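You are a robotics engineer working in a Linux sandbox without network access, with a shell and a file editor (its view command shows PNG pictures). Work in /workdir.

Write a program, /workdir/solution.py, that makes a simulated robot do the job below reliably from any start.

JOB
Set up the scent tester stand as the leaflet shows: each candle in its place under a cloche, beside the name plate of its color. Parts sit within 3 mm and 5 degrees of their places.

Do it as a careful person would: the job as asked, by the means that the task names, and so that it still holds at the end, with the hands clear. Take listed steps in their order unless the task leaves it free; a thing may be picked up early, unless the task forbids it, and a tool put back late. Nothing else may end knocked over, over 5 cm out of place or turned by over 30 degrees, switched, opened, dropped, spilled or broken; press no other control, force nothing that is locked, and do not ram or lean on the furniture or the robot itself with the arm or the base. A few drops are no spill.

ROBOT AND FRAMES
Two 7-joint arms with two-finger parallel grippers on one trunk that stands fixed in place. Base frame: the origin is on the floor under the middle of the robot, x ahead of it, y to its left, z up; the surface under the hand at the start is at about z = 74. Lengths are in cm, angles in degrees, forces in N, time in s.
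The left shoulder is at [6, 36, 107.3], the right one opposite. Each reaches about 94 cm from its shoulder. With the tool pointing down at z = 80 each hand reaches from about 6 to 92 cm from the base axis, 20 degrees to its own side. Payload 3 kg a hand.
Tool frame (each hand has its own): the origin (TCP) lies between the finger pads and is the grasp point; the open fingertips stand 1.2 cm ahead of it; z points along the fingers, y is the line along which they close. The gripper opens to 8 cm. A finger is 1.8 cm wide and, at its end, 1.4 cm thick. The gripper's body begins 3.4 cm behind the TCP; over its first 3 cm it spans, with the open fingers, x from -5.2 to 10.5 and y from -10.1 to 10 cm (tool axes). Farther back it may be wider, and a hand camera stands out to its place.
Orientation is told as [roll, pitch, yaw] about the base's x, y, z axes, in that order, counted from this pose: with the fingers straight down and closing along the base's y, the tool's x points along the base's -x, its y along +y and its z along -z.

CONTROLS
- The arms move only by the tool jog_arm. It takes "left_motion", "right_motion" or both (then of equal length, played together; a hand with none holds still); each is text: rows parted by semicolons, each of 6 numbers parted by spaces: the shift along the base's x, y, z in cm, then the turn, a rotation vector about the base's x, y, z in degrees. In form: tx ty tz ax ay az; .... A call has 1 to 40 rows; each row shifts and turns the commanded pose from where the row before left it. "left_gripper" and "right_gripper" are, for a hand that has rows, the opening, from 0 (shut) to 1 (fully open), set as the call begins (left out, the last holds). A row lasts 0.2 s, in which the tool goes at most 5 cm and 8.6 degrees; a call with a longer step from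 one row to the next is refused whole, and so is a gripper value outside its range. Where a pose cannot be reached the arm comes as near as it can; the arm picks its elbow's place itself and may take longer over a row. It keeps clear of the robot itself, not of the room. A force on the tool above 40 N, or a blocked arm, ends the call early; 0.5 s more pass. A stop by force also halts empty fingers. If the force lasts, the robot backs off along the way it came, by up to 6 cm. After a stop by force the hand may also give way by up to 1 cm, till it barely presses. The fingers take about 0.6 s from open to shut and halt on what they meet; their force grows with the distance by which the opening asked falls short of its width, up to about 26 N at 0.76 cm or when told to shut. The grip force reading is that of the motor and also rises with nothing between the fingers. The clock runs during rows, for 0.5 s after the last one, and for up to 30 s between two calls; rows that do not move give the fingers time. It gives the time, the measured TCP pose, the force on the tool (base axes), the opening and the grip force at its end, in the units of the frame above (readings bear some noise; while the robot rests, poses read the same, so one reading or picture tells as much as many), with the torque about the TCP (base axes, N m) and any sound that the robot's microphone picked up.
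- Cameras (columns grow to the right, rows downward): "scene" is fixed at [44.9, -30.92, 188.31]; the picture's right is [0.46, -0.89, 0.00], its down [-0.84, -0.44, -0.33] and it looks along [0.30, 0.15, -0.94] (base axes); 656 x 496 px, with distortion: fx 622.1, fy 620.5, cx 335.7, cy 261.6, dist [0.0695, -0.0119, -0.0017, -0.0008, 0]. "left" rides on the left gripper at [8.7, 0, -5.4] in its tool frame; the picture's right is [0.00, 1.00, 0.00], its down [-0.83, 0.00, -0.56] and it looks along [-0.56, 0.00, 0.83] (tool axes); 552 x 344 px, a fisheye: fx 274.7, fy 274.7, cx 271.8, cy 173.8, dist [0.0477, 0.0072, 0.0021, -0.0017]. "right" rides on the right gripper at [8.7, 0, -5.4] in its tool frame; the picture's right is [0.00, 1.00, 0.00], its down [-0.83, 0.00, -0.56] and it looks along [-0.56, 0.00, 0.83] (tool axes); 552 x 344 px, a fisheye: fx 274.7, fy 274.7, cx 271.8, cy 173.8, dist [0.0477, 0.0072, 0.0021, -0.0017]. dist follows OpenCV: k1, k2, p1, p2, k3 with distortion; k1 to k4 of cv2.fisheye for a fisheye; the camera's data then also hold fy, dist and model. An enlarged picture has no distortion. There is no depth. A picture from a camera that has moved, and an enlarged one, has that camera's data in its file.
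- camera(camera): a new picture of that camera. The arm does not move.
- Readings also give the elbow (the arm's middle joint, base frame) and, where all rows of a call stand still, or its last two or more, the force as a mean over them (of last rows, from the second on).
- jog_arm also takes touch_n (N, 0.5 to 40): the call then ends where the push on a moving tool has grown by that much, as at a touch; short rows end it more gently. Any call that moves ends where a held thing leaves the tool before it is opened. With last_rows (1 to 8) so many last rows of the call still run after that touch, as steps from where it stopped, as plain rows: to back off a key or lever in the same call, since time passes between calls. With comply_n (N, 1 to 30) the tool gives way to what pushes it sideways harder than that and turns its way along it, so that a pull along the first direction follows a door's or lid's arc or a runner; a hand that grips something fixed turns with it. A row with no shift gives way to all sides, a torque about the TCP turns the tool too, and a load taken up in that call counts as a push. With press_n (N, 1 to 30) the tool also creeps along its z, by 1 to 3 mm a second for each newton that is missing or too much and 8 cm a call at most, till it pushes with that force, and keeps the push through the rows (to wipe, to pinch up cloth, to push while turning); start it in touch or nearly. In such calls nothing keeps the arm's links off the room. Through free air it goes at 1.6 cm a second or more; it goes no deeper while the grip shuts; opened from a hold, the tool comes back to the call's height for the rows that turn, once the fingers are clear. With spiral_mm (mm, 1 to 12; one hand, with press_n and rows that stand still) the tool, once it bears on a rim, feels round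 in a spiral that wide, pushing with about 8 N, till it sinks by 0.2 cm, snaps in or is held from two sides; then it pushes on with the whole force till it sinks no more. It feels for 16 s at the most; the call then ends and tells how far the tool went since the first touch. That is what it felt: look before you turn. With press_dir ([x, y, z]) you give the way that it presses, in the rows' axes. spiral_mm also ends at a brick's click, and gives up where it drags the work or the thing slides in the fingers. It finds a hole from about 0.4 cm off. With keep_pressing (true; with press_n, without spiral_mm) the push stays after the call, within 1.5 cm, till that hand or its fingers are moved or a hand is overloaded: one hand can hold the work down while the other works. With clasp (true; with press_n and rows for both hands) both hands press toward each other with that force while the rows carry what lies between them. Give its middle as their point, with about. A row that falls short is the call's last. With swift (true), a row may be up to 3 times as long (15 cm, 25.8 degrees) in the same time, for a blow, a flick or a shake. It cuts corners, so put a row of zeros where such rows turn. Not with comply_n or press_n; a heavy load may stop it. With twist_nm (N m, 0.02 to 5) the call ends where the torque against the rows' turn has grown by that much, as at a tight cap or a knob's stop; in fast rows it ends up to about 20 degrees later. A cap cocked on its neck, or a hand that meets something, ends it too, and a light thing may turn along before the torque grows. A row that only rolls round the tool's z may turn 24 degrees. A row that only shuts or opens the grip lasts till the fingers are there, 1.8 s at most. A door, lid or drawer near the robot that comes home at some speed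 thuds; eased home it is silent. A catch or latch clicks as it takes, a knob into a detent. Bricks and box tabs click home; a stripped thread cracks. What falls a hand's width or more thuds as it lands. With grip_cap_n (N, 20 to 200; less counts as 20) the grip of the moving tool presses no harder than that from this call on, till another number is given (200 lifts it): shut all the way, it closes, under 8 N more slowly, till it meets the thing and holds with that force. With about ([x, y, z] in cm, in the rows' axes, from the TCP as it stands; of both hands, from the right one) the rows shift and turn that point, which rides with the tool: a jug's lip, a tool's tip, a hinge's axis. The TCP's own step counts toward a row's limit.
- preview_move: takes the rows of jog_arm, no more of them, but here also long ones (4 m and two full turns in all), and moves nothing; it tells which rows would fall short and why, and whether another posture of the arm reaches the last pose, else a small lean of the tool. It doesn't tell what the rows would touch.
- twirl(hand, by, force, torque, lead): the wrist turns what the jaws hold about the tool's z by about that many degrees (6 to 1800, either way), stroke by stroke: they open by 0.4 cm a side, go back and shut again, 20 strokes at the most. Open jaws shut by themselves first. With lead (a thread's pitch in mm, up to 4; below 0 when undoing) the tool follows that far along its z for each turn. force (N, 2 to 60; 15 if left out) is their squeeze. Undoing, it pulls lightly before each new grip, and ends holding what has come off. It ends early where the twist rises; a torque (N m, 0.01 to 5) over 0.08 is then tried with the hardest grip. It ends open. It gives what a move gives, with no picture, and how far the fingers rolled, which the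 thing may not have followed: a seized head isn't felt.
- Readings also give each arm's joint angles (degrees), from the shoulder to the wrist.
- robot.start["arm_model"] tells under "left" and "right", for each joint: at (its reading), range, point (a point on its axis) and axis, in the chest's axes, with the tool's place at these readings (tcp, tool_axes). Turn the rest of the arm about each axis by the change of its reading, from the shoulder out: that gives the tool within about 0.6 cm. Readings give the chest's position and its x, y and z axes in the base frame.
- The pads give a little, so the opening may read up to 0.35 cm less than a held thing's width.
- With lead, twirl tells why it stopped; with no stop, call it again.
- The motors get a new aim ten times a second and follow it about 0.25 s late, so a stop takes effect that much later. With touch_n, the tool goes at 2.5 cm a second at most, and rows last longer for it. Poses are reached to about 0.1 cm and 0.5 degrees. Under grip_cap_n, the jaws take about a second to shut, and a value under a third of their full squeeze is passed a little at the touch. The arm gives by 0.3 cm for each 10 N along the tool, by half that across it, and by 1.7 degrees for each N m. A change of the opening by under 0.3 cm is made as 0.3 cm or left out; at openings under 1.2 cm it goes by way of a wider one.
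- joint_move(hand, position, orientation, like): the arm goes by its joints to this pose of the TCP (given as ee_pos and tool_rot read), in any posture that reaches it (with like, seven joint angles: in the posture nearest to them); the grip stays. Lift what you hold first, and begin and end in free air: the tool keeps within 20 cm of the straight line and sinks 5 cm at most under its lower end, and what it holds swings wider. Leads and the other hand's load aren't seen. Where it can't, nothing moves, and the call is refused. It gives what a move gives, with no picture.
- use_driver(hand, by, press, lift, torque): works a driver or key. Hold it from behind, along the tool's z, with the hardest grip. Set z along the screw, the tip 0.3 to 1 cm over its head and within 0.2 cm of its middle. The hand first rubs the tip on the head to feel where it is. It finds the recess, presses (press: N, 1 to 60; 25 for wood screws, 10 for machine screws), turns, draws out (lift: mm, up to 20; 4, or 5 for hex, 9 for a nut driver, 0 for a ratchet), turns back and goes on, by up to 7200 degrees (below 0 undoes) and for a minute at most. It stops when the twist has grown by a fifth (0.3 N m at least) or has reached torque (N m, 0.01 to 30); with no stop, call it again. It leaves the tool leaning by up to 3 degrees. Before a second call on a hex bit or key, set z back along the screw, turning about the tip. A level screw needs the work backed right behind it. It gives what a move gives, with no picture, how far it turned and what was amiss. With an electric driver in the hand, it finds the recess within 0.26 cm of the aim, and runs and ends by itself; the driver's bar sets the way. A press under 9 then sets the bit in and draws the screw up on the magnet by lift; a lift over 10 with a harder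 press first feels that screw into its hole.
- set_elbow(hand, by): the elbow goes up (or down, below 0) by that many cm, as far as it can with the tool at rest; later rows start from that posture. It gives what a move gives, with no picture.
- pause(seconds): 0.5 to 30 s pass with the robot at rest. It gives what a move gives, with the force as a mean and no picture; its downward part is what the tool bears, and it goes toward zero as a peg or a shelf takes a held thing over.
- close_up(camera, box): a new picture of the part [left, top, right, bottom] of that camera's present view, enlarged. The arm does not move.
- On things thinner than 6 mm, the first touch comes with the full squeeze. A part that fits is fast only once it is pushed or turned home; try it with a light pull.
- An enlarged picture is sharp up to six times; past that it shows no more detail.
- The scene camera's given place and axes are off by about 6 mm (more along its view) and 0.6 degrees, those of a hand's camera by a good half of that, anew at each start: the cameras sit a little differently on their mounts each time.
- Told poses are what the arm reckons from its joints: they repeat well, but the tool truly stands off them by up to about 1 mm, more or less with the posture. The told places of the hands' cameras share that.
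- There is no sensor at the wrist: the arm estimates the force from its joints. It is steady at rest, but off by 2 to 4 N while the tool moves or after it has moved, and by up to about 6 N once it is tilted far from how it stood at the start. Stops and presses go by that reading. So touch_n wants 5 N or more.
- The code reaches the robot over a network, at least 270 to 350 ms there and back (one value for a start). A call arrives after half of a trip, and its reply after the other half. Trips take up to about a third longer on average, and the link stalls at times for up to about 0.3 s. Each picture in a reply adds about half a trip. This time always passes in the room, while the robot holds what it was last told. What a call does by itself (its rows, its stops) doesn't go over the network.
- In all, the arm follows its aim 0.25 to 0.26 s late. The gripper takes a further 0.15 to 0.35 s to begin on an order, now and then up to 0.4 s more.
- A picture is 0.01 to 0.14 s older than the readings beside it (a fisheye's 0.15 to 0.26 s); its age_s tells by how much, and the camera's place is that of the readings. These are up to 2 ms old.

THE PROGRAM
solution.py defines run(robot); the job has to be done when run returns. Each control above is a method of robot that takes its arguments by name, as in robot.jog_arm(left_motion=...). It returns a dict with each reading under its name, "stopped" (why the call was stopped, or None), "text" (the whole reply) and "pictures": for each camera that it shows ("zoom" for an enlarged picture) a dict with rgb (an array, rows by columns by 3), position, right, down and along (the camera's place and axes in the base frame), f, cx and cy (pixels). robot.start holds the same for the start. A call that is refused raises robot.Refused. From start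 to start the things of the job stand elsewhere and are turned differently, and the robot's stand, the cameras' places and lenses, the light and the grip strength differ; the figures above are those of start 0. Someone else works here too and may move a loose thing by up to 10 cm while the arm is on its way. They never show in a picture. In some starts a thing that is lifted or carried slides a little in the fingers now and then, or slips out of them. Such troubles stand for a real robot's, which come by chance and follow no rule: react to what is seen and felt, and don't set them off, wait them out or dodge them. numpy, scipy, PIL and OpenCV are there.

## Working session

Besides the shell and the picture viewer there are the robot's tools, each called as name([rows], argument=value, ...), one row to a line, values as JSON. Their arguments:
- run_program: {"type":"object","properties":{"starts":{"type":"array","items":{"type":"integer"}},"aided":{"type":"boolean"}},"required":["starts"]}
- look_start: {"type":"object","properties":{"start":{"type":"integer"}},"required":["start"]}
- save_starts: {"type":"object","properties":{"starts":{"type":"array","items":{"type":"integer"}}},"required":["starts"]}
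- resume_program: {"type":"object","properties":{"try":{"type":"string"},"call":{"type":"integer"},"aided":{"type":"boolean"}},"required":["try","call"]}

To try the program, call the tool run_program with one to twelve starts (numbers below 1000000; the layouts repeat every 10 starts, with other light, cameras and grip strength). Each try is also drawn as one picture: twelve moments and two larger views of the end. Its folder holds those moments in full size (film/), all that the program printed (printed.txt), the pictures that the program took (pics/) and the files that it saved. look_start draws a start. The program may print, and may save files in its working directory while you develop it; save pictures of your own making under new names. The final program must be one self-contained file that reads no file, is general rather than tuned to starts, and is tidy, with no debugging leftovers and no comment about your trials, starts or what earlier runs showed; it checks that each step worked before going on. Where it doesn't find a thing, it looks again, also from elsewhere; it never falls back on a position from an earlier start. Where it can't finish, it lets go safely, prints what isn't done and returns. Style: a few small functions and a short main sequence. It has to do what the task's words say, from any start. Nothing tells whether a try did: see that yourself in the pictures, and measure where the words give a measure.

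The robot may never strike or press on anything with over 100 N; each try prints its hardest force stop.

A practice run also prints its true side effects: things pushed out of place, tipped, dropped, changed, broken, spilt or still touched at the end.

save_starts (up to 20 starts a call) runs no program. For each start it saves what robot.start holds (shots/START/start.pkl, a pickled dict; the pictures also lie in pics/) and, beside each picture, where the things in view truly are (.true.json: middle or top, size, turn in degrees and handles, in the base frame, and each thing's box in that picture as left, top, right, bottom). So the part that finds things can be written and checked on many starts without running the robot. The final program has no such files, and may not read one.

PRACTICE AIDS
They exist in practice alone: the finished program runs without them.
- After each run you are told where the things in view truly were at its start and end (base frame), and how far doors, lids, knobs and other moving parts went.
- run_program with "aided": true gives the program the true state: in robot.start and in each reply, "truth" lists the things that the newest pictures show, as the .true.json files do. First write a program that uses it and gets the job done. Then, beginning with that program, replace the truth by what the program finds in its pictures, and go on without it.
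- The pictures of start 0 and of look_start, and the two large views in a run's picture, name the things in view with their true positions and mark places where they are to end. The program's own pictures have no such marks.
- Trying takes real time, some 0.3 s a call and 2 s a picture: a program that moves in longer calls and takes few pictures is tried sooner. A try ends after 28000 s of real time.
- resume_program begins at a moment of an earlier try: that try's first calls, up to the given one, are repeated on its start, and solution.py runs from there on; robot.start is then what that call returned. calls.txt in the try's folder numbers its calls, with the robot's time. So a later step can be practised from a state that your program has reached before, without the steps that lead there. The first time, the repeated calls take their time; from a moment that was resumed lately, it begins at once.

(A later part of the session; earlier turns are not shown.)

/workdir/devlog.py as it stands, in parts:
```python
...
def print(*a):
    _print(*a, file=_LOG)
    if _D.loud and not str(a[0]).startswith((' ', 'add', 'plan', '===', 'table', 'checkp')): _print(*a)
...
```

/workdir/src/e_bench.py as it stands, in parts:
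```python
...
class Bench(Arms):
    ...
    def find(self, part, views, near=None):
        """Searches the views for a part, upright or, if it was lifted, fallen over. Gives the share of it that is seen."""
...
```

run_program(starts=[230,231,232,233,234,235,236,237,238,239], aided=true)

```text
start 230: the program ran to its end; ended at 1964 s after 723 calls; force stops 0; side effects: none; picture: runs/036_start230/film.png
truly, at the start (base frame, cm): walnut stand base middle [71.8, -13.9, 74.8], turned -93.0 degrees; stepped side middle [75.4, -49.3, 83.5], turned -90.0 degrees; stepped side middle [75.4, -55.7, 83.5], turned -90.0 degrees; tester tier middle [78.2, 20.3, 74.6], turned -4.0 degrees; tester tier middle [82.9, 33.9, 74.6], turned 175.0 degrees; header board middle [90.9, -14.0, 76.9], turned -90.0 degrees; purple tester candle middle [75.0, 8.9, 75.2], turned -95.0 degrees; glass cloche middle [62.0, -33.4, 77.2], turned -96.0 degrees; purple name plate middle [79.3, 5.5, 76.6], turned -90.0 degrees; green tester candle middle [61.3, 12.1, 75.2], turned -40.0 degrees; glass cloche middle [58.4, -42.0, 77.2], turned -83.0 degrees; green name plate middle [84.5, 5.5, 76.6], turned -90.0 degrees; yellow tester candle middle [66.7, 4.9, 75.2], turned 14.0 degrees; glass cloche middle [80.8, -37.5, 77.2], turned -81.0 degrees; yellow name plate middle [79.3, 12.1, 76.6], turned -90.0 degrees; pink tester candle middle [60.7, 4.4, 75.2], turned 89.0 degrees
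truly, at the end (base frame, cm): walnut stand base middle [67.0, -14.1, 74.8], turned -91.0 degrees; stepped side middle [69.5, -2.1, 83.5], turned -91.0 degrees; stepped side middle [69.0, -26.1, 83.5], turned -91.0 degrees; tester tier middle [64.3, -14.1, 79.1], turned -91.0 degrees; tester tier middle [71.0, -14.2, 83.9], turned 89.0 degrees; header board middle [75.7, -14.2, 91.7], turned -91.0 degrees; purple tester candle middle [64.5, -5.8, 80.3], turned 24.0 degrees; glass cloche middle [64.6, -5.7, 82.9], turned -96.0 degrees; purple name plate middle [64.4, -11.3, 80.9], turned -91.0 degrees; green tester candle middle [64.1, -22.4, 80.3], turned -53.0 degrees; glass cloche middle [71.1, -6.0, 87.7], turned -80.0 degrees; green name plate middle [64.2, -16.9, 80.9], turned -92.0 degrees; yellow tester candle middle [71.2, -5.9, 85.1], turned 43.0 degrees; glass cloche middle [70.7, -22.5, 87.7], turned -66.0 degrees; yellow name plate middle [71.0, -11.4, 85.7], turned -92.0 degrees; pink tester candle middle [70.8, -22.5, 85.1], turned 163.0 degrees
Trying again: the purple plate does not go home.
Trying again: the left hand was held up on its way.
Trying again: the pink plate is not where it was.
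Trying again: the left hand was held up on its way.
Trying again: the fingers missed the green candle.
The stand is set up.

start 231: the program ran to its end; ended at 1636 s after 600 calls; force stops 1, the hardest at 40 N; side effects: none; picture: runs/036_start231/film.png
truly, at the start (base frame, cm): walnut stand base middle [75.7, -10.0, 74.8], turned -89.0 degrees; stepped side middle [75.4, -44.3, 83.5], turned -90.0 degrees; stepped side middle [75.4, -50.7, 83.5], turned -90.0 degrees; tester tier middle [72.4, 25.2, 74.6], turned 2.0 degrees; tester tier middle [81.9, 43.3, 74.6], turned 32.0 degrees; header board middle [90.9, -9.0, 76.9], turned -90.0 degrees; purple tester candle middle [74.9, 17.1, 75.2], turned -79.0 degrees; glass cloche middle [59.2, -27.6, 77.2], turned 176.0 degrees; purple name plate middle [79.3, 10.5, 76.6], turned -90.0 degrees; green tester candle middle [69.0, 17.4, 75.2], turned -178.0 degrees; glass cloche middle [62.8, -35.5, 77.2], turned -49.0 degrees; green name plate middle [84.5, 10.5, 76.6], turned -90.0 degrees; yellow tester candle middle [71.1, 8.6, 75.2], turned -44.0 degrees; glass cloche middle [85.9, -30.6, 77.2], turned -108.0 degrees; yellow name plate middle [79.3, 17.1, 76.6], turned -90.0 degrees; pink tester candle middle [60.1, 7.6, 75.2], turned 98.0 degrees
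truly, at the end (base frame, cm): walnut stand base middle [66.9, -9.9, 74.8], turned -90.0 degrees; stepped side middle [69.1, 2.1, 83.5], turned -90.0 degrees; stepped side middle [69.2, -21.9, 83.5], turned -90.0 degrees; tester tier middle [64.2, -9.9, 79.1], turned -90.0 degrees; tester tier middle [70.8, -9.9, 83.9], turned -90.0 degrees; header board middle [75.6, -9.9, 91.7], turned -90.0 degrees; purple tester candle middle [64.2, -1.6, 80.3], turned -92.0 degrees; glass cloche middle [64.2, -18.2, 82.9], turned 177.0 degrees; purple name plate middle [64.2, -7.2, 80.9], turned -89.0 degrees; green tester candle middle [64.3, -18.2, 80.3], turned -177.0 degrees; glass cloche middle [64.1, -1.6, 82.9], turned -24.0 degrees; green name plate middle [64.2, -12.8, 80.9], turned -90.0 degrees; yellow tester candle middle [70.8, -1.6, 85.1], turned 2.0 degrees; glass cloche middle [70.9, -18.2, 87.7], turned -137.0 degrees; yellow name plate middle [70.8, -7.1, 85.7], turned -90.0 degrees; pink tester candle middle [70.9, -18.2, 85.1], turned -172.0 degrees
Trying again: the left hand was held up on its way.
Trying again: the yellow plate is not in the fingers.
The stand is set up.

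start 232: the program ran to its end; ended at 1790 s after 756 calls; force stops 0; side effects: none; picture: runs/036_start232/film.png
truly, at the start (base frame, cm): walnut stand base middle [75.5, -9.4, 74.8], turned -85.0 degrees; stepped side middle [75.4, -44.3, 83.5], turned -90.0 degrees; stepped side middle [75.4, -50.7, 83.5], turned -90.0 degrees; tester tier middle [76.5, 25.4, 74.6], turned 3.0 degrees; tester tier middle [75.3, 40.9, 74.6], turned 29.0 degrees; header board middle [90.9, -9.0, 76.9], turned -90.0 degrees; purple tester candle middle [73.4, 15.4, 75.2], turned -103.0 degrees; glass cloche middle [59.0, -25.2, 77.2], turned 2.0 degrees; purple name plate middle [79.3, 10.5, 76.6], turned -90.0 degrees; green tester candle middle [62.7, 14.9, 75.2], turned -103.0 degrees; glass cloche middle [61.7, -37.4, 77.2], turned 156.0 degrees; green name plate middle [84.5, 10.5, 76.6], turned -90.0 degrees; yellow tester candle middle [72.1, 9.4, 75.2], turned 7.0 degrees; glass cloche middle [86.5, -28.9, 77.2], turned -87.0 degrees; yellow name plate middle [79.3, 17.1, 76.6], turned -90.0 degrees; pink tester candle middle [56.5, 7.8, 75.2], turned 91.0 degrees
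truly, at the end (base frame, cm): walnut stand base middle [66.6, -9.4, 74.8], turned -89.0 degrees; stepped side middle [68.6, 2.6, 83.5], turned -89.0 degrees; stepped side middle [68.9, -21.4, 83.5], turned -89.0 degrees; tester tier middle [63.7, -9.6, 79.1], turned -89.0 degrees; tester tier middle [70.5, -9.4, 83.9], turned -89.0 degrees; header board middle [75.3, -9.3, 91.7], turned -89.0 degrees; purple tester candle middle [73.4, 15.4, 75.2], turned -103.0 degrees; glass cloche middle [71.0, -33.4, 77.2], turned -12.0 degrees; purple name plate middle [79.3, 9.3, 77.1], turned -90.0 degrees; green tester candle middle [62.7, 14.9, 75.2], turned -103.0 degrees; glass cloche middle [61.7, -37.4, 77.2], turned 156.0 degrees; green name plate middle [63.8, -12.4, 80.9], turned -90.0 degrees; yellow tester candle middle [72.1, 9.4, 75.2], turned 7.0 degrees; glass cloche middle [86.5, -28.9, 77.2], turned -87.0 degrees; yellow name plate middle [79.3, 17.1, 76.6], turned -90.0 degrees; pink tester candle middle [56.5, 7.8, 75.2], turned 91.0 degrees
Trying again: the purple plate does not go home.
Trying again: the purple plate does not go home.
Trying again: the purple plate does not go home.
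Trying again: the purple plate does not go home.
Trying again: the purple plate does not go home.
Trying again: the purple plate does not go home.
Trying again: the purple plate does not go home.
Not finished: the purple plate could not be moved. In place: base, side, side, tier, tier, header, green plate.

start 233: the program ran to its end; ended at 848 s after 296 calls; force stops 0; side effects: none; picture: runs/036_start233/film.png
truly, at the start (base frame, cm): walnut stand base middle [72.8, -15.5, 74.8], turned -90.0 degrees; stepped side middle [75.4, -49.3, 83.5], turned -90.0 degrees; stepped side middle [75.4, -55.7, 83.5], turned -90.0 degrees; tester tier middle [77.4, 21.6, 74.6], turned 1.0 degrees; tester tier middle [78.0, 37.5, 74.6], turned 9.0 degrees; header board middle [90.9, -14.0, 76.9], turned -90.0 degrees; purple tester candle middle [74.3, 11.8, 75.2], turned -135.0 degrees; glass cloche middle [66.1, -34.3, 77.2], turned 90.0 degrees; purple name plate middle [79.3, 5.5, 76.6], turned -90.0 degrees; green tester candle middle [60.8, 9.0, 75.2], turned -2.0 degrees; glass cloche middle [61.5, -45.0, 77.2], turned 96.0 degrees; green name plate middle [84.5, 5.5, 76.6], turned -90.0 degrees; yellow tester candle middle [71.2, 2.6, 75.2], turned -112.0 degrees; glass cloche middle [83.1, -35.6, 77.2], turned -99.0 degrees; yellow name plate middle [79.3, 12.1, 76.6], turned -90.0 degrees; pink tester candle middle [60.4, 2.3, 75.2], turned 175.0 degrees
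truly, at the end (base frame, cm): walnut stand base middle [66.8, -15.2, 74.8], turned -90.0 degrees; stepped side middle [75.4, -49.3, 83.5], turned -90.0 degrees; stepped side middle [75.4, -55.7, 83.5], turned -90.0 degrees; tester tier middle [77.4, 21.6, 74.6], turned 1.0 degrees; tester tier middle [78.0, 37.5, 74.6], turned 9.0 degrees; header board middle [56.5, -15.3, 77.9], turned -89.0 degrees; purple tester candle middle [74.3, 11.8, 75.2], turned -135.0 degrees; glass cloche middle [66.1, -34.3, 77.2], turned 90.0 degrees; purple name plate middle [79.3, 5.5, 76.6], turned -90.0 degrees; green tester candle middle [60.8, 9.0, 75.2], turned -2.0 degrees; glass cloche middle [61.5, -45.0, 77.2], turned 96.0 degrees; green name plate middle [84.5, 5.5, 76.6], turned -90.0 degrees; yellow tester candle middle [71.2, 2.6, 75.2], turned -112.0 degrees; glass cloche middle [83.1, -35.6, 77.2], turned -99.0 degrees; yellow name plate middle [79.3, 12.1, 76.6], turned -90.0 degrees; pink tester candle middle [60.4, 2.3, 75.2], turned 175.0 degrees
Trying again: the right hand was held up on its way.
Trying again: there was no room to take the cup.
Trying again: there was no room to take the cup.
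Trying again: there was no room to take the cup.
Trying again: there was no room to take the cup.
Trying again: there was no room to take the cup.
Trying again: there was no room to take the cup.
Not finished: the cup could not be moved. In place: base.

start 234: the program ran to its end; ended at 1430 s after 443 calls; force stops 0; side effects: none; picture: runs/036_start234/film.png
truly, at the start (base frame, cm): walnut stand base middle [74.7, -14.0, 74.8], turned -90.0 degrees; stepped side middle [75.4, -49.3, 83.5], turned -90.0 degrees; stepped side middle [75.4, -55.7, 83.5], turned -90.0 degrees; tester tier middle [76.3, 22.3, 74.6], turned 4.0 degrees; tester tier middle [70.9, 32.8, 74.6], turned -3.0 degrees; header board middle [90.9, -14.0, 76.9], turned -90.0 degrees; purple tester candle middle [71.9, 13.1, 75.2], turned -96.0 degrees; glass cloche middle [64.1, -35.6, 77.2], turned -95.0 degrees; purple name plate middle [79.3, 5.5, 76.6], turned -90.0 degrees; green tester candle middle [62.5, 12.3, 75.2], turned -55.0 degrees; glass cloche middle [62.6, -43.3, 77.2], turned -19.0 degrees; green name plate middle [84.5, 5.5, 76.6], turned -90.0 degrees; yellow tester candle middle [69.4, 4.6, 75.2], turned -74.0 degrees; glass cloche middle [74.3, -33.3, 77.2], turned -88.0 degrees; yellow name plate middle [79.3, 12.1, 76.6], turned -90.0 degrees; pink tester candle middle [60.9, 4.6, 75.2], turned -161.0 degrees
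truly, at the end (base frame, cm): walnut stand base middle [66.7, -14.1, 74.8], turned -90.0 degrees; stepped side middle [68.9, -2.1, 83.5], turned -90.0 degrees; stepped side middle [68.8, -26.1, 83.5], turned -90.0 degrees; tester tier middle [63.8, -14.2, 79.1], turned -90.0 degrees; tester tier middle [70.5, -14.1, 83.9], turned -90.0 degrees; header board middle [75.4, -14.0, 91.7], turned -90.0 degrees; purple tester candle middle [71.9, 13.1, 75.2], turned -96.0 degrees; glass cloche middle [64.1, -35.6, 77.2], turned -95.0 degrees; purple name plate middle [63.8, -11.4, 80.9], turned -90.0 degrees; green tester candle middle [62.5, 12.3, 75.2], turned -55.0 degrees; glass cloche middle [62.6, -43.3, 77.2], turned -19.0 degrees; green name plate middle [63.8, -17.0, 80.9], turned -90.0 degrees; yellow tester candle middle [69.4, 4.6, 75.2], turned -74.0 degrees; glass cloche middle [74.3, -33.3, 77.2], turned -88.0 degrees; yellow name plate middle [70.5, -11.4, 85.7], turned -90.0 degrees; pink tester candle middle [60.9, 4.6, 75.2], turned -161.0 degrees
Trying again: the purple plate does not go home.
Trying again: there was no room to take the green candle.
Trying again: there was no room to take the green candle.
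Trying again: there was no room to take the green candle.
Trying again: there was no room to take the green candle.
Trying again: there was no room to take the green candle.
Trying again: there was no room to take the green candle.
Trying again: there was no room to take the green candle.
Not finished: the green candle could not be moved. In place: base, side, side, tier, tier, header, green plate, purple plate, pink plate, yellow plate.

start 235: the program ran to its end; ended at 1418 s after 519 calls; force stops 0; side effects: none; picture: runs/036_start235/film.png
truly, at the start (base frame, cm): walnut stand base middle [74.7, -9.0, 74.8], turned -90.0 degrees; stepped side middle [75.4, -44.3, 83.5], turned -90.0 degrees; stepped side middle [75.4, -50.7, 83.5], turned -90.0 degrees; tester tier middle [76.9, 25.6, 74.6], turned 4.0 degrees; tester tier middle [73.1, 40.1, 74.6], turned -171.0 degrees; header board middle [90.9, -9.0, 76.9], turned -90.0 degrees; purple tester candle middle [72.3, 16.6, 75.2], turned -81.0 degrees; glass cloche middle [64.0, -28.8, 77.2], turned -178.0 degrees; purple name plate middle [79.3, 10.5, 76.6], turned -90.0 degrees; green tester candle middle [61.5, 17.3, 75.2], turned -78.0 degrees; glass cloche middle [61.0, -41.0, 77.2], turned 119.0 degrees; green name plate middle [84.5, 10.5, 76.6], turned -90.0 degrees; yellow tester candle middle [70.9, 8.6, 75.2], turned -88.0 degrees; glass cloche middle [73.1, -28.0, 77.2], turned 40.0 degrees; yellow name plate middle [79.3, 17.1, 76.6], turned -90.0 degrees; pink tester candle middle [62.9, 10.2, 75.2], turned -36.0 degrees
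truly, at the end (base frame, cm): walnut stand base middle [66.7, -9.0, 74.8], turned -90.0 degrees; stepped side middle [68.9, 3.0, 83.5], turned -90.0 degrees; stepped side middle [69.0, -21.0, 83.5], turned -90.0 degrees; tester tier middle [64.0, -9.1, 79.1], turned -90.0 degrees; tester tier middle [70.7, -9.0, 83.9], turned 90.0 degrees; header board middle [75.4, -8.9, 91.7], turned -90.0 degrees; purple tester candle middle [64.0, -0.7, 80.3], turned -95.0 degrees; glass cloche middle [63.9, -0.8, 82.9], turned -177.0 degrees; purple name plate middle [63.9, -6.3, 80.9], turned -90.0 degrees; green tester candle middle [64.0, -17.4, 80.3], turned -93.0 degrees; glass cloche middle [70.8, -17.3, 87.7], turned 135.0 degrees; green name plate middle [64.0, -11.9, 80.9], turned -90.0 degrees; yellow tester candle middle [70.7, -0.8, 85.1], turned -42.0 degrees; glass cloche middle [64.1, -17.3, 82.9], turned -63.0 degrees; yellow name plate middle [70.7, -6.2, 85.7], turned -89.0 degrees; pink tester candle middle [70.8, -17.4, 85.1], turned 24.0 degrees
The stand is set up.

start 236: the program ran to its end; ended at 1486 s after 540 calls; force stops 0; side effects: none; picture: runs/036_start236/film.png
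truly, at the start (base frame, cm): walnut stand base middle [74.7, -9.0, 74.8], turned -90.0 degrees; stepped side middle [75.4, -44.3, 83.5], turned -90.0 degrees; stepped side middle [75.4, -50.7, 83.5], turned -90.0 degrees; tester tier middle [81.1, 28.5, 74.6], turned -2.0 degrees; tester tier middle [82.2, 44.5, 74.6], turned 153.0 degrees; header board middle [90.9, -9.0, 76.9], turned -90.0 degrees; purple tester candle middle [70.7, 17.4, 75.2], turned 72.0 degrees; glass cloche middle [59.1, -23.8, 77.2], turned -102.0 degrees; purple name plate middle [79.3, 10.5, 76.6], turned -90.0 degrees; green tester candle middle [61.3, 19.2, 75.2], turned -44.0 degrees; glass cloche middle [66.9, -35.4, 77.2], turned -83.0 degrees; green name plate middle [84.5, 10.5, 76.6], turned -90.0 degrees; yellow tester candle middle [65.4, 8.9, 75.2], turned 177.0 degrees; glass cloche middle [78.2, -27.5, 77.2], turned 176.0 degrees; yellow name plate middle [79.3, 17.1, 76.6], turned -90.0 degrees; pink tester candle middle [59.4, 1.1, 75.2], turned 32.0 degrees
truly, at the end (base frame, cm): walnut stand base middle [66.7, -9.1, 74.8], turned -90.0 degrees; stepped side middle [69.0, 2.9, 83.5], turned -90.0 degrees; stepped side middle [68.9, -21.1, 83.5], turned -90.0 degrees; tester tier middle [64.0, -9.1, 79.1], turned -90.0 degrees; tester tier middle [70.7, -9.1, 83.9], turned 90.0 degrees; header board middle [75.5, -9.1, 91.7], turned -90.0 degrees; purple tester candle middle [64.1, -0.8, 80.3], turned 52.0 degrees; glass cloche middle [64.1, -0.8, 82.9], turned -90.0 degrees; purple name plate middle [64.0, -6.3, 80.9], turned -90.0 degrees; green tester candle middle [64.0, -17.4, 80.3], turned -59.0 degrees; glass cloche middle [70.8, -17.3, 87.7], turned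 -67.0 degrees; green name plate middle [64.0, -11.9, 80.9], turned -91.0 degrees; yellow tester candle middle [70.8, -0.7, 85.1], turned -156.0 degrees; glass cloche middle [64.0, -17.4, 82.9], turned -154.0 degrees; yellow name plate middle [70.7, -6.3, 85.7], turned -90.0 degrees; pink tester candle middle [70.7, -17.4, 85.1], turned 32.0 degrees
Trying again: the fingers met something at the tier.
The stand is set up.

start 237: the program ran to its end; ended at 672 s after 235 calls; force stops 0; side effects: none; picture: runs/036_start237/film.png
truly, at the start (base frame, cm): walnut stand base middle [74.7, -19.0, 74.8], turned -90.0 degrees; stepped side middle [75.4, -54.3, 83.5], turned -90.0 degrees; stepped side middle [75.4, -60.7, 83.5], turned -90.0 degrees; tester tier middle [74.4, 15.2, 74.6], turned 0.0 degrees; tester tier middle [74.6, 32.4, 74.6], turned -146.0 degrees; header board middle [90.9, -19.0, 76.9], turned -90.0 degrees; purple tester candle middle [64.8, 8.3, 75.2], turned -91.0 degrees; glass cloche middle [60.0, -38.5, 77.2], turned 99.0 degrees; purple name plate middle [79.3, 0.5, 76.6], turned -90.0 degrees; green tester candle middle [59.3, 6.4, 75.2], turned 176.0 degrees; glass cloche middle [59.9, -48.6, 77.2], turned -177.0 degrees; green name plate middle [84.5, 0.5, 76.6], turned -90.0 degrees; yellow tester candle middle [74.5, 3.7, 75.2], turned -107.0 degrees; glass cloche middle [81.7, -38.1, 77.2], turned -95.0 degrees; yellow name plate middle [79.3, 7.1, 76.6], turned -90.0 degrees; pink tester candle middle [62.2, -0.6, 75.2], turned -39.0 degrees
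truly, at the end (base frame, cm): walnut stand base middle [66.7, -19.2, 74.8], turned -91.0 degrees; stepped side middle [69.2, -7.2, 83.5], turned -91.0 degrees; stepped side middle [68.6, -31.2, 83.5], turned -91.0 degrees; tester tier middle [63.9, -19.2, 79.1], turned -91.0 degrees; tester tier middle [70.5, -19.2, 83.9], turned 89.0 degrees; header board middle [75.4, -19.3, 91.7], turned -91.0 degrees; purple tester candle middle [64.8, 8.3, 75.2], turned -91.0 degrees; glass cloche middle [60.0, -38.5, 77.2], turned 99.0 degrees; purple name plate middle [79.3, 0.5, 76.6], turned -90.0 degrees; green tester candle middle [59.3, 6.4, 75.2], turned 176.0 degrees; glass cloche middle [59.9, -48.6, 77.2], turned -177.0 degrees; green name plate middle [84.5, 0.5, 76.6], turned -90.0 degrees; yellow tester candle middle [74.5, 3.7, 75.2], turned -107.0 degrees; glass cloche middle [81.7, -38.1, 77.2], turned -95.0 degrees; yellow name plate middle [79.3, 7.1, 76.6], turned -90.0 degrees; pink tester candle middle [62.2, -0.6, 75.2], turned -39.0 degrees
Trying again: there was no room to take the green plate.
Trying again: there was no room to take the green plate.
Trying again: there was no room to take the green plate.
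Trying again: there was no room to take the green plate.
Trying again: there was no room to take the green plate.
Trying again: there was no room to take the green plate.
Trying again: there was no room to take the green plate.
Not finished: the green plate could not be moved. In place: base, side, side, tier, tier, header.

start 238: the program ran to its end; ended at 804 s after 262 calls; force stops 0; side effects: none; picture: runs/036_start238/film.png
truly, at the start (base frame, cm): walnut stand base middle [70.3, -17.6, 74.8], turned 174.0 degrees; stepped side middle [75.4, -54.3, 83.5], turned -90.0 degrees; stepped side middle [75.4, -60.7, 83.5], turned -90.0 degrees; tester tier middle [74.7, 16.3, 74.6], turned 1.0 degrees; tester tier middle [83.4, 29.9, 74.6], turned -171.0 degrees; header board middle [90.9, -19.0, 76.9], turned -90.0 degrees; purple tester candle middle [73.0, 8.3, 75.2], turned -179.0 degrees; glass cloche middle [62.3, -39.9, 77.2], turned 6.0 degrees; purple name plate middle [79.3, 0.5, 76.6], turned -90.0 degrees; green tester candle middle [65.5, 3.2, 75.2], turned -115.0 degrees; glass cloche middle [61.4, -55.8, 77.2], turned 116.0 degrees; green name plate middle [84.5, 0.5, 76.6], turned -90.0 degrees; yellow tester candle middle [72.3, -0.2, 75.2], turned -95.0 degrees; glass cloche middle [81.5, -37.2, 77.2], turned -87.0 degrees; yellow name plate middle [79.3, 7.1, 76.6], turned -90.0 degrees; pink tester candle middle [59.0, 1.0, 75.2], turned -104.0 degrees
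truly, at the end (base frame, cm): walnut stand base middle [66.7, -19.6, 74.8], turned -91.0 degrees; stepped side middle [69.2, -7.7, 83.5], turned -91.0 degrees; stepped side middle [68.7, -31.7, 83.5], turned -91.0 degrees; tester tier middle [64.0, -19.6, 79.1], turned -91.0 degrees; tester tier middle [70.6, -19.7, 83.9], turned 89.0 degrees; header board middle [75.4, -19.8, 91.7], turned -91.0 degrees; purple tester candle middle [73.0, 8.3, 75.2], turned -179.0 degrees; glass cloche middle [62.3, -39.9, 77.2], turned 6.0 degrees; purple name plate middle [79.3, 0.5, 76.6], turned -90.0 degrees; green tester candle middle [65.5, 3.2, 75.2], turned -115.0 degrees; glass cloche middle [61.4, -55.8, 77.2], turned 116.0 degrees; green name plate middle [84.5, 0.5, 76.6], turned -90.0 degrees; yellow tester candle middle [61.8, 28.5, 75.2], turned -79.0 degrees; glass cloche middle [81.5, -37.2, 77.2], turned -87.0 degrees; yellow name plate middle [79.3, 7.1, 76.6], turned -90.0 degrees; pink tester candle middle [59.0, 1.0, 75.2], turned -104.0 degrees
Trying again: there was no room to take the green plate.
Trying again: there was no room to take the green plate.
Trying again: there was no room to take the green plate.
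Trying again: there was no room to take the green plate.
Trying again: there was no room to take the green plate.
Trying again: there was no room to take the green plate.
Trying again: there was no room to take the green plate.
Not finished: the green plate could not be moved. In place: base, side, side, tier, tier, header.

start 239: the program ran to its end; ended at 2380 s after 968 calls; force stops 1, the hardest at 40 N; side effects: none; picture: runs/036_start239/film.png
truly, at the start (base frame, cm): walnut stand base middle [75.6, -14.5, 74.8], turned -88.0 degrees; stepped side middle [75.4, -49.3, 83.5], turned -90.0 degrees; stepped side middle [75.4, -55.7, 83.5], turned -90.0 degrees; tester tier middle [74.4, 20.2, 74.6], turned 0.0 degrees; tester tier middle [73.4, 32.6, 74.6], turned -175.0 degrees; header board middle [90.9, -14.0, 76.9], turned -90.0 degrees; purple tester candle middle [66.8, 12.5, 75.2], turned -75.0 degrees; glass cloche middle [59.5, -30.0, 77.2], turned 178.0 degrees; purple name plate middle [79.3, 5.5, 76.6], turned -90.0 degrees; green tester candle middle [60.5, 13.0, 75.2], turned -163.0 degrees; glass cloche middle [61.6, -38.9, 77.2], turned 79.0 degrees; green name plate middle [84.5, 5.5, 76.6], turned -90.0 degrees; yellow tester candle middle [65.0, 6.2, 75.2], turned -101.0 degrees; glass cloche middle [75.1, -34.6, 77.2], turned -75.0 degrees; yellow name plate middle [79.3, 12.1, 76.6], turned -90.0 degrees; pink tester candle middle [71.3, 6.0, 75.2], turned -67.0 degrees
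truly, at the end (base frame, cm): walnut stand base middle [66.6, -14.4, 74.8], turned -90.0 degrees; stepped side middle [68.7, -2.4, 83.5], turned -90.0 degrees; stepped side middle [68.9, -26.4, 83.5], turned -89.0 degrees; tester tier middle [63.8, -14.4, 79.1], turned -90.0 degrees; tester tier middle [70.5, -14.4, 83.9], turned 90.0 degrees; header board middle [75.3, -14.3, 91.7], turned -90.0 degrees; purple tester candle middle [63.8, -6.2, 80.3], turned -60.0 degrees; glass cloche middle [70.5, -6.1, 87.7], turned 179.0 degrees; purple name plate middle [63.8, -11.7, 80.9], turned -89.0 degrees; green tester candle middle [63.9, -22.8, 80.3], turned -178.0 degrees; glass cloche middle [63.8, -6.1, 82.9], turned 110.0 degrees; green name plate middle [63.8, -17.2, 80.9], turned -90.0 degrees; yellow tester candle middle [70.5, -6.0, 85.1], turned -71.0 degrees; glass cloche middle [63.9, -22.7, 82.9], turned -134.0 degrees; yellow name plate middle [70.5, -11.6, 85.7], turned -91.0 degrees; pink tester candle middle [70.5, -22.6, 85.1], turned 23.0 degrees
Trying again: the fingers met something at the tier.
Trying again: the left hand was held up on its way.
Trying again: the purple plate does not go home.
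Trying again: the purple plate does not go home.
Trying again: the purple plate does not go home.
Trying again: the purple plate does not go home.
Trying again: the purple plate does not go home.
Trying again: the purple plate does not go home.
The stand is set up.
```

```bash
cd /workdir
f(){ sed -E 's/ +/ /g; s/\[ /[/g' | cut -c1-${1:-190}; }
for s in 230 233 237 239; do grep -A16 -m1 'put_aside header' runs/036_start$s/log.txt | grep -E 'jog r|measure' | head -7 | f 120; echo; done
echo "## 232"; grep -A40 -m1 'install purple plate' runs/036_start232/log.txt | grep -vE ' q [lr] ' | f | head -30
```

```text
 #51 jog r [90.55, -26.07, 77.72] F [-9.1, -2.0, 3.6] gap 1.01 15.6
 #52 jog r [90.56, -26.07, 77.72] F [-12.7, -0.7, 4.3] gap 1.01 15.4
 #53 jog r [90.64, -26.08, 77.74] F [-15.2, -0.8, 5.6] gap 1.06 17.0
 #54 jog r [90.68, -26.08, 77.74] F [-16.9, -1.3, 5.0] gap 1.08 18.1
 #55 jog r [89.34, -26.44, 81.92] F [1.7, 0.0, 0.2] gap 0.6 15.8
 #57 f49 measure header at [91.4 -14.65 84.3 20.64 -2.53 -94.86] moved [0.8 -0.74 -2.59 -11.81 0.81 -4.33] sh 0.82 gap 0
 #60 f50 measure header at [56.87 -13.81 79.61 0.42 -4.1 -91.22] moved [0.04 0.14 -0.15 -0.9 0.01 -0.05] sh 0.81 gap 0.6

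 #51 jog r [90.58, -26.36, 77.64] F [-15.9, -0.2, 3.7] gap 0.99 22.1
 #52 jog r [90.59, -26.35, 77.64] F [-18.5, -1.0, 4.6] gap 0.99 22.7
 #53 jog r [90.63, -26.34, 77.63] F [-18.4, 0.5, 5.5] gap 1.03 21.9
 #54 jog r [90.72, -26.36, 77.61] F [-19.7, -1.3, 4.3] gap 1.1 22.2
 #55 jog r [89.52, -26.75, 81.86] F [2.0, -0.3, 0.0] gap 0.61 21.7
 #57 f51 measure header at [90.9 -14.06 86.54 20.46 7.82 -90.75] moved [0.08 0.16 -0.2 -1.08 0.25 -0.41] sh 0.79 gap 0.6
 #60 f52 measure header at [56.62 -14.87 79.93 0.19 -1.94 -89.58] moved [0.05 0.34 0.08 0.82 0.14 -0.04] sh 0.81 gap 0.6

 #51 jog r [90.73, -31.17, 77.63] F [-10.4, -2.5, 2.4] gap 1.12 18.5
 #52 jog r [89.2, -31.54, 81.86] F [0.0, -0.5, -2.9] gap 0.61 16.9
 #54 f49 measure header at [91. -19.31 85.21 19.81 1.64 -92.5 ] moved [0.68 -0.34 -1.59 -7.25 0.44 -2.67] sh 0.71 gap 0.
 #57 f50 measure header at [56.64 -18.91 79.52 0.04 -3.67 -90.89] moved [0.06 0.03 -0.16 -0.83 0.03 -0.03] sh 0.73 gap 0
 #59 jog r [56.23, -30.92, 78.44] F [1.5, -0.9, 1.3] gap 0.61 17.0

 #64 jog r [90.62, -26.31, 77.75] F [-12.6, -0.2, 2.3] gap 1.01 22.3
 #65 jog r [90.63, -26.31, 77.75] F [-17.6, -0.7, 3.5] gap 1.01 22.2
 #66 jog r [90.67, -26.29, 77.73] F [-20.1, -0.1, 3.4] gap 1.03 22.0
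 #67 jog r [90.76, -26.28, 77.78] F [-20.4, -2.0, 4.4] gap 1.13 22.4
 #68 jog r [89.51, -26.64, 82.06] F [-0.2, -0.2, 2.0] gap 0.6 22.1
 #70 f54 measure header at [90.48 -14.1 87.96 21.29 12.79 -89.19] moved [-0.39 0.05 0.91 3.49 -0.28 1.36] sh 0.68 gap 0.
 #73 f55 measure header at [56.66 -14.62 79.96 -0.21 -5.39 -89.82] moved [0.04 -0.09 0.12 -2.35 0.12 -0.06] sh 0.76 gap 

## 232
=== step 9 install purple plate call 219 t=630 cpu=151
 err False [15.3 17.23 -4.41 -0. 0.73 0.93]
plan purple plate ->[64.09 -6.79 78.92] left cost 3.54 (0.0, 0.3, 0.0, 0.0, 1.1, 1.65, 0.0) tool0 [79.39 10.44 76.81 -0. 0. -88.68] tool1 [64.06 -6.79 81.22 0.73 -0.01 -89.61] 0.0s
 #222 f101 refit purple plate at [79.36 10.39 74.51 -0. 0. -90.23] moved [-0.04 -0.04 -1.55] sh 0.81 dT=[0.06 -0.11 -0.09] dyaw=-0.2 tilt=0
 err True [-0.04 -0.04 0. -0. 0. -1.55]
 #222 f102 refit green candle at [62.58 14.77 73.88 0.02 0.02 -90.13] moved [-0.14 0.04 -0.05] sh 0.55 dT=[-0.12 -0.13 -0.12] dyaw=0.0 tilt=0
 #222 f103 refit purple candle at [73.54 15.32 73.87 -0.04 -0.02 -90.48] moved [0.01 0.08 0.03] sh 0.62 dT=[0.14 -0.08 -0.13] dyaw=0.0 tilt=0
 #222 f104 refit pink candle at [56.53 7.77 73.93 -0.05 0. -90.11] moved [-0.05 -0.03 -0.07] sh 0.57 dT=[0.04 -0.03 -0.07] dyaw=0.0 tilt=0
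 #222 f105 refit yellow candle at [72. 9.28 73.92 0.04 0.1 -90.32] moved [-0.18 -0.09 -0.06] sh 0.56 dT=[-0.1 -0.13 -0.08] dyaw=0.0 tilt=0
 #224 jog l [79.34, 10.33, 76.82] F [-0.5, 0.2, 3.7] gap 2.13 0.1
 #225 jog l [79.34, 10.33, 76.82] F [-0.4, 0.0, 3.7] gap 0.32 18.4
 #227 f106 measure purple plate at [79.35 10.41 80.72 -0.02 -0.16 -90.27] moved [0.05 0.03 0.19 -0.16 0.02 0.33] sh 0.69 gap 0.32 dT=[0.05 -0.08 0.12] dyaw=0.7 tilt=0
 view purple plate right eye [-15. -26. 16.] [54. -24. 97. -0. -40. 60.]
 #231 f107 measure purple plate at [64.12 -6.62 82.06 0.93 1.13 -89.61] moved [-0.04 0.21 -0.07 1. -0.14 0.06] sh 0.80 0.69 0.76 gap 0.32 dT=[-0.01 0.04 -0.04] dyaw=0.4 tilt=1
 err False [0.03 0.06 1.89 1.13 -0.24 0.05]
 #232 jog l [64.01, -6.91, 82.38] F [0.0, 0.7, 2.1] gap 0.32 19.0
 #234 f108 measure purple plate at [64.06 -6.59 80.15 0.86 0.61 -89.5 ] moved [-0.03 0.06 0.01 0.58 -0.13 0.12] sh 0.82 0.61 0.77 gap 0.32 dT=[0.03 0.19 -0.05] dyaw=0.5 tilt=1
 err True [-0.02 0.13 -0.02 0.49 -0.2 0.01]
 #236 jog l [64.07, -6.95, 81.64] F [0.8, -0.3, 1.8] gap 0.32 19.3
 #236 STOP stopped in row 10 (left hand): the force on the tool changed by as much as was asked; the [64.07, -6.95, 81.64] [0.8, -0.3, 1.8]
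 #238 f109 measure purple plate at [64.12 -6.69 79.36 0.88 -0.18 -89.37] moved [-0. -0.02 -0.04 0.11 -0.13 0.04] sh 0.79 0.57 0.75 gap 0.32 dT=[0.09 0.12 -0.04] dyaw=0.6 tilt=2
 err False [0.07 0.1 0.49 -0.37 -0.26 0.01]
 #241 f110 measure purple plate at [64.11 -6.66 80.65 0.81 0.05 -89.29] moved [-0. 0.08 -0.05 -0.27 -0.13 0.08] sh 0.79 0.62 0.77 gap 0.32 dT=[0.08 0.24 -0.05] dyaw=0.7 tilt=1
 err False [0.06 0.11 0.48 -0.15 -0.23 0.19]
 #242 jog l [63.93, -7.16, 82.4] F [-0.6, 0.3, 1.0] gap 0.32 18.8
 #244 f111 measure purple plate at [63.99 -6.87 80.18 0.95 0.51 -89.3 ] moved [0.02 -0.08 0.1 0.46 -0.14 -0.01] sh 0.79 0.58 0.76 gap 0.32 dT=[0.06 0.11 -0.03] dyaw=0.7 tilt=1
 err True [-0.03 -0.11 -0.01 0.32 -0.4 0.15]
 #246 jog l [64.04, -6.98, 81.75] F [0.4, 1.4, 1.4] gap 0.32 19.3
 #246 STOP stopped in row 9 (left hand): the force on the tool changed by as much as was asked; the c [64.04, -6.98, 81.75] [0.4, 1.4, 1.4]
 #248 f112 measure purple plate at [64.08 -6.68 79.48 0.55 0.25 -89.67] moved [-0.01 0.03 -0.05 0.04 -0. 0.04] sh 0.83 0.58 0.77 gap 0.32 dT=[0.06 0.21 -0.02] dyaw=0.3 tilt=1
```

```bash
cd /workdir; f(){ sed -E 's/ +/ /g; s/\[ /[/g' | cut -c1-${1:-190}; }
for s in 230 231 233 239; do echo "## $s"; grep -B4 'held up' runs/036_start$s/log.txt | f 230; done; echo "## 233"; grep -E 'add cup|FOUND cup|refit cup' runs/036_start233/log.txt | f 120 | head -4; echo "## 234"; grep -E 'green candle' runs/036_start234/log.txt | f 170 | head -5; for s in 237 238; do grep -E 'green plate' runs/036_start$s/log.txt | f 150 | head -3; done
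```

```text
## 230
 #333 jog l [84.58, 12.03, 77.04] F [-0.7, 0.9, 1.2] gap 4.39 15.6
 #335 f146 measure pink plate at [84.58 11.98 80.65 0.15 0.25 -89.98] moved [0.03 -0.02 0.13 -0.13 -0.15 -0.1 ] sh 0.73 gap 4.39
 #336 STOP stopped in row 7 (left hand): the held thing left the tool; the commanded pose is now the [84.54, 12.09, 93.73] [0.7, 0.2, 0.4]
 #336 SOUND ['heard: thud']
Trying again: the left hand was held up on its way.
--
 #406 jog l [77.23, 23.73, 75.25] F [0.0, 1.2, 4.9] gap 3.91 16.2
 #408 f201 measure pink plate at [77.16 25.6 79.93 -89.64 -0.23 178.23] moved [0. -0.07 0. 0.05 0.03 -0.07] sh 0.74 gap 3.91
 #409 STOP stopped in row 15 (left hand): the held thing left the tool; the commanded pose is now the [77.05, 26.1, 98.14] [1.6, 0.1, 0.5]
 #409 SOUND ['heard: thud']
Trying again: the left hand was held up on its way.
## 231
 #304 jog l [79.32, 17.1, 79.27] F [0.2, -1.1, 0.9] gap 5.18 0.0
 #305 jog l [79.24, 17.12, 79.28] F [0.5, -1.4, 0.9] gap 4.32 20.1
 #307 f127 measure yellow plate at [79.35 17.13 80.65 0.19 0.12 -89.92] moved [0.01 -0.01 0.1 0.02 0.11 -0.04] sh 0.74 gap 4.32 dT=[-0.05 0.02 0.05] dyaw=0.1 tilt=0
 #308 STOP stopped in row 35 (left hand): the held thing left the tool; the commanded pose is now the [70.61, -7.0, 91.62] [1.1, -0.2, -1.0]
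Trying again: the left hand was held up on its way.
## 233
 #69 jog r [92.34, -35.12, 76.57] F [0.6, 2.3, 1.3] gap 3.5 21.8
 #71 f54 measure cup at [92.54 -35.06 80.08 0.68 -0.21 -29.98] moved [0.23 0.05 0.18 0.6 -0.48 0.18] sh 0.74 gap 3.5
 #72 STOP stopped in row 6 (right hand): the held thing left the tool; the commanded pose is now the [92.3, -35.15, 91.44] [0.2, -0.4, 0.2]
 #72 SOUND ['heard: thud']
Trying again: the right hand was held up on its way.
## 239
 #129 jog l [74.45, 20.1, 76.51] F [0.8, 1.4, 1.8] gap 6.6 0.1
 #129 STOP stopped in row 12 (left hand): the force on the tool changed by as much as was asked; the [74.45, 20.1, 76.51] [0.8, 1.4, 1.8]
Trying again: the fingers met something at the tier.
 #130 STOP stopped in row 1 (left hand): the force on the tool passed its limit at 40 N (the readings [74.36, 20.08, 76.42] [-0.3, -0.3, 1.2]
Trying again: the left hand was held up on its way.
## 233
add cup [92.57 -35.23 73.88 0.02 -0.01 -90.1 ] [0.59, 0.63, 0.54, 0.57, 0.59, 0.26] nv=16
 #48 f48 refit cup at [92.34 -35.28 73.88 0.03 -0.03 -90.16] moved [-0.23 -0.05 -0.06] sh 0.71
 #66 f53 refit cup at [92.35 -35.1 73.9 0.03 -0.01 -90.2 ] moved [-0.23 0.13 -0.1 ] sh 0.83
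 #110 FOUND cup [95.19 -31.2 73.89 0.03 0.01 -90.24] [0.19, 0.02, 0.19, 0.03, 0.3, 0.32, 0.37, 0.17, 0.51, 0.58, 0.52]
## 234
add green candle [62.44 12.21 73.91 0. 0.03 -90.17] [0.55] nv=16 dT=[-0.06 -0.09 -0.09] dyaw=0.0 tilt=0
 #220 f99 refit green candle at [62.41 12.13 73.9 0.02 0.05 -90.27] moved [-0.03 -0.07 -0.1 ] sh 0.56 dT=[-0.09 -0.17 -0.1 ] dyaw=0.0 tilt=0
 #305 f144 refit green candle at [62.34 12.09 73.89 0.03 0.05 -90.2 ] moved [-0.1 -0.12 -0.03] sh 0.56 dT=[-0.16 -0.21 -0.11] dyaw=0.0 tilt=0
=== step 12 install green candle call 381 t=1044 cpu=183
plan green candle ->[62. 15.99 73.91] right cost 0.55 (0.0, 3.8, 0.0, 0.0, 0.7, 0.0, 0.0) tool0 [62.44 12.21 75.81 0.02 -0.02 44.83] tool1 [62. 15.99 75.81 0. 0. 45. ] 0.
add green plate [84.35 0.46 74.44 0.02 0. -89.16] [0.59, 0.62, 0.47] nv=16 dT=[-0.15 -0.04 -0.16] dyaw=0.8 tilt=0
=== step 8 install green plate call 179 t=509 cpu=146
Trying again: there was no room to take the green plate.
add green plate [84.31 0.42 74.42 0.01 -0. -89.13] [0.68, 0.66, 0.5] nv=16 dT=[-0.19 -0.08 -0.18] dyaw=0.9 tilt=0
=== step 8 install green plate call 206 t=635 cpu=152
Trying again: there was no room to take the green plate.
```

```bash
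cd /workdir; for d in runs/036_start23{0,1,2,4,5,6,9} runs/033_start21{0,7,9}; do python - $d <<'E'
import sys,re
L=open(sys.argv[1]+'/log.txt').read().split('\n'); on=False; out=[]; n=0
for i,l in enumerate(L):
    if l.startswith('==='): on='purple plate' in l
    if not on: continue
    l=re.sub(r' +',' ',l).replace('[ ','[')
    if l.startswith('plan purple'): out.append('\n   '+l[l.find('('):l.find(')')+1]+' t1 '+l[l.find('tool1')+6:l.rfind(']')+1]); n=0
    if 'STOP' in l and n<2: out.append('stop'+l[l.find('['):].split(']')[0]+']'); n+=1
print(sys.argv[1][5:],' '.join(out[:9]))
E
done; python fv.py 036_start232 109
```

```text
036_start230 
   (0.0, 0.3, 0.0, 0.0, 1.8, 2.7, 0.0) t1 [64.29 -11.19 81.93 0.19 -0.02 -91.33] stop[64.34, -11.31, 82.3] stop[64.35, -11.3, 82.27] 
   (0.0, 0.3, 0.0, 0.0, 1.1, 1.65, 0.0) t1 [64.29 -11.25 81.18 0.03 0.14 -91.33] stop[64.35, -11.45, 81.75] stop[64.36, -11.4, 81.2]
036_start231 
   (0.0, 0.3, 0.0, 0.0, 1.1, 1.65, 0.0) t1 [64.01 -7.23 81.2 0.14 0.23 -89.69] stop[64.15, -7.3, 81.62] stop[64.17, -7.26, 81.57]
036_start232 
   (0.0, 0.3, 0.0, 0.0, 1.1, 1.65, 0.0) t1 [64.06 -6.79 81.22 0.73 -0.01 -89.61] stop[64.07, -6.95, 81.64] stop[64.04, -6.98, 81.75] 
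   (0.0, 0.3, 0.0, 0.0, 1.1, 1.65, 0.0) t1 [63.9 -6.82 81.19 0.44 0.27 -89.61] stop[64.01, -6.95, 81.62] stop[63.95, -6.96, 81.63] 
   (0.0, 0.3, 0.0, 0.0, 1.1, 1.65, 0.0) t1 [63.87 -6.79 81.19 0.31 0.17 -89.58] stop[63.87, -6.94, 81.71] stop[63.95, -6.98, 81.76]
036_start234 
   (0.0, 0.3, 0.0, 0.0, 1.1, 1.65, 0.0) t1 [63.82 -11.34 81.16 0.55 0.1 -90.15] stop[63.87, -11.59, 81.68] stop[63.89, -11.7, 81.79] 
   (0.0, 0.3, 0.0, 0.0, 1.8, 2.7, 0.0) t1 [63.93 -11.36 81.96 0.32 -9.71 -90.38] stop[63.79, -11.39, 82.71]
036_start235 
   (0.0, 0.3, 0.0, 0.0, 1.1, 1.65, 0.0) t1 [63.93 -6.23 81.26 0.42 0.06 -89.45]
036_start236 
   (0.0, 0.3, 0.0, 0.0, 1.1, 1.65, 0.0) t1 [64.03 -6.4 81.23 0.12 0.12 -90.03] stop[64.03, -6.39, 81.78] stop[63.99, -6.48, 81.15]
036_start239 
   (0.0, 0.3, 0.0, 0.0, 1.8, 2.7, 0.0) t1 [63.88 -11.65 81.99 0.05 0.12 -89.83] stop[63.78, -11.93, 82.6] stop[63.84, -11.8, 82.26] 
   (0.0, 0.3, 0.0, 0.0, 1.8, 2.7, 0.0) t1 [63.83 -11.73 81.9 0.21 0.36 -90.01] stop[63.83, -12.01, 82.47] stop[63.74, -12.11, 82.56] 
   (0.0, 0.3, 0.0, 0.0, 1.1, 1.65, 0.0) t1 [63.75 -11.74 81.19 0.21 0.32 -89.96] stop[63.75, -11.91, 81.74] stop[63.76, -12.0, 81.81]
033_start210 
   (0.0, 0.3, 0.0, 0.0, 1.1, 1.65, 0.0) t1 [63.95 -11.24 81.24 0.24 0.1 -90.08]
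033_start217 
   (0.0, 0.3, 0.0, 0.0, 1.8, 2.7, 0.0) t1 [63.91 -16.34 82.18 0.5 -17.83 -90.51] stop[63.95, -16.16, 82.01]
033_start219 
   (0.0, 0.3, 0.0, 0.0, 1.8, 2.7, 0.0) t1 [64.16 -11.88 82.04 0.31 -9.96 -89.53] stop[64.11, -11.43, 82.62] stop[64.02, -11.25, 81.91]
```

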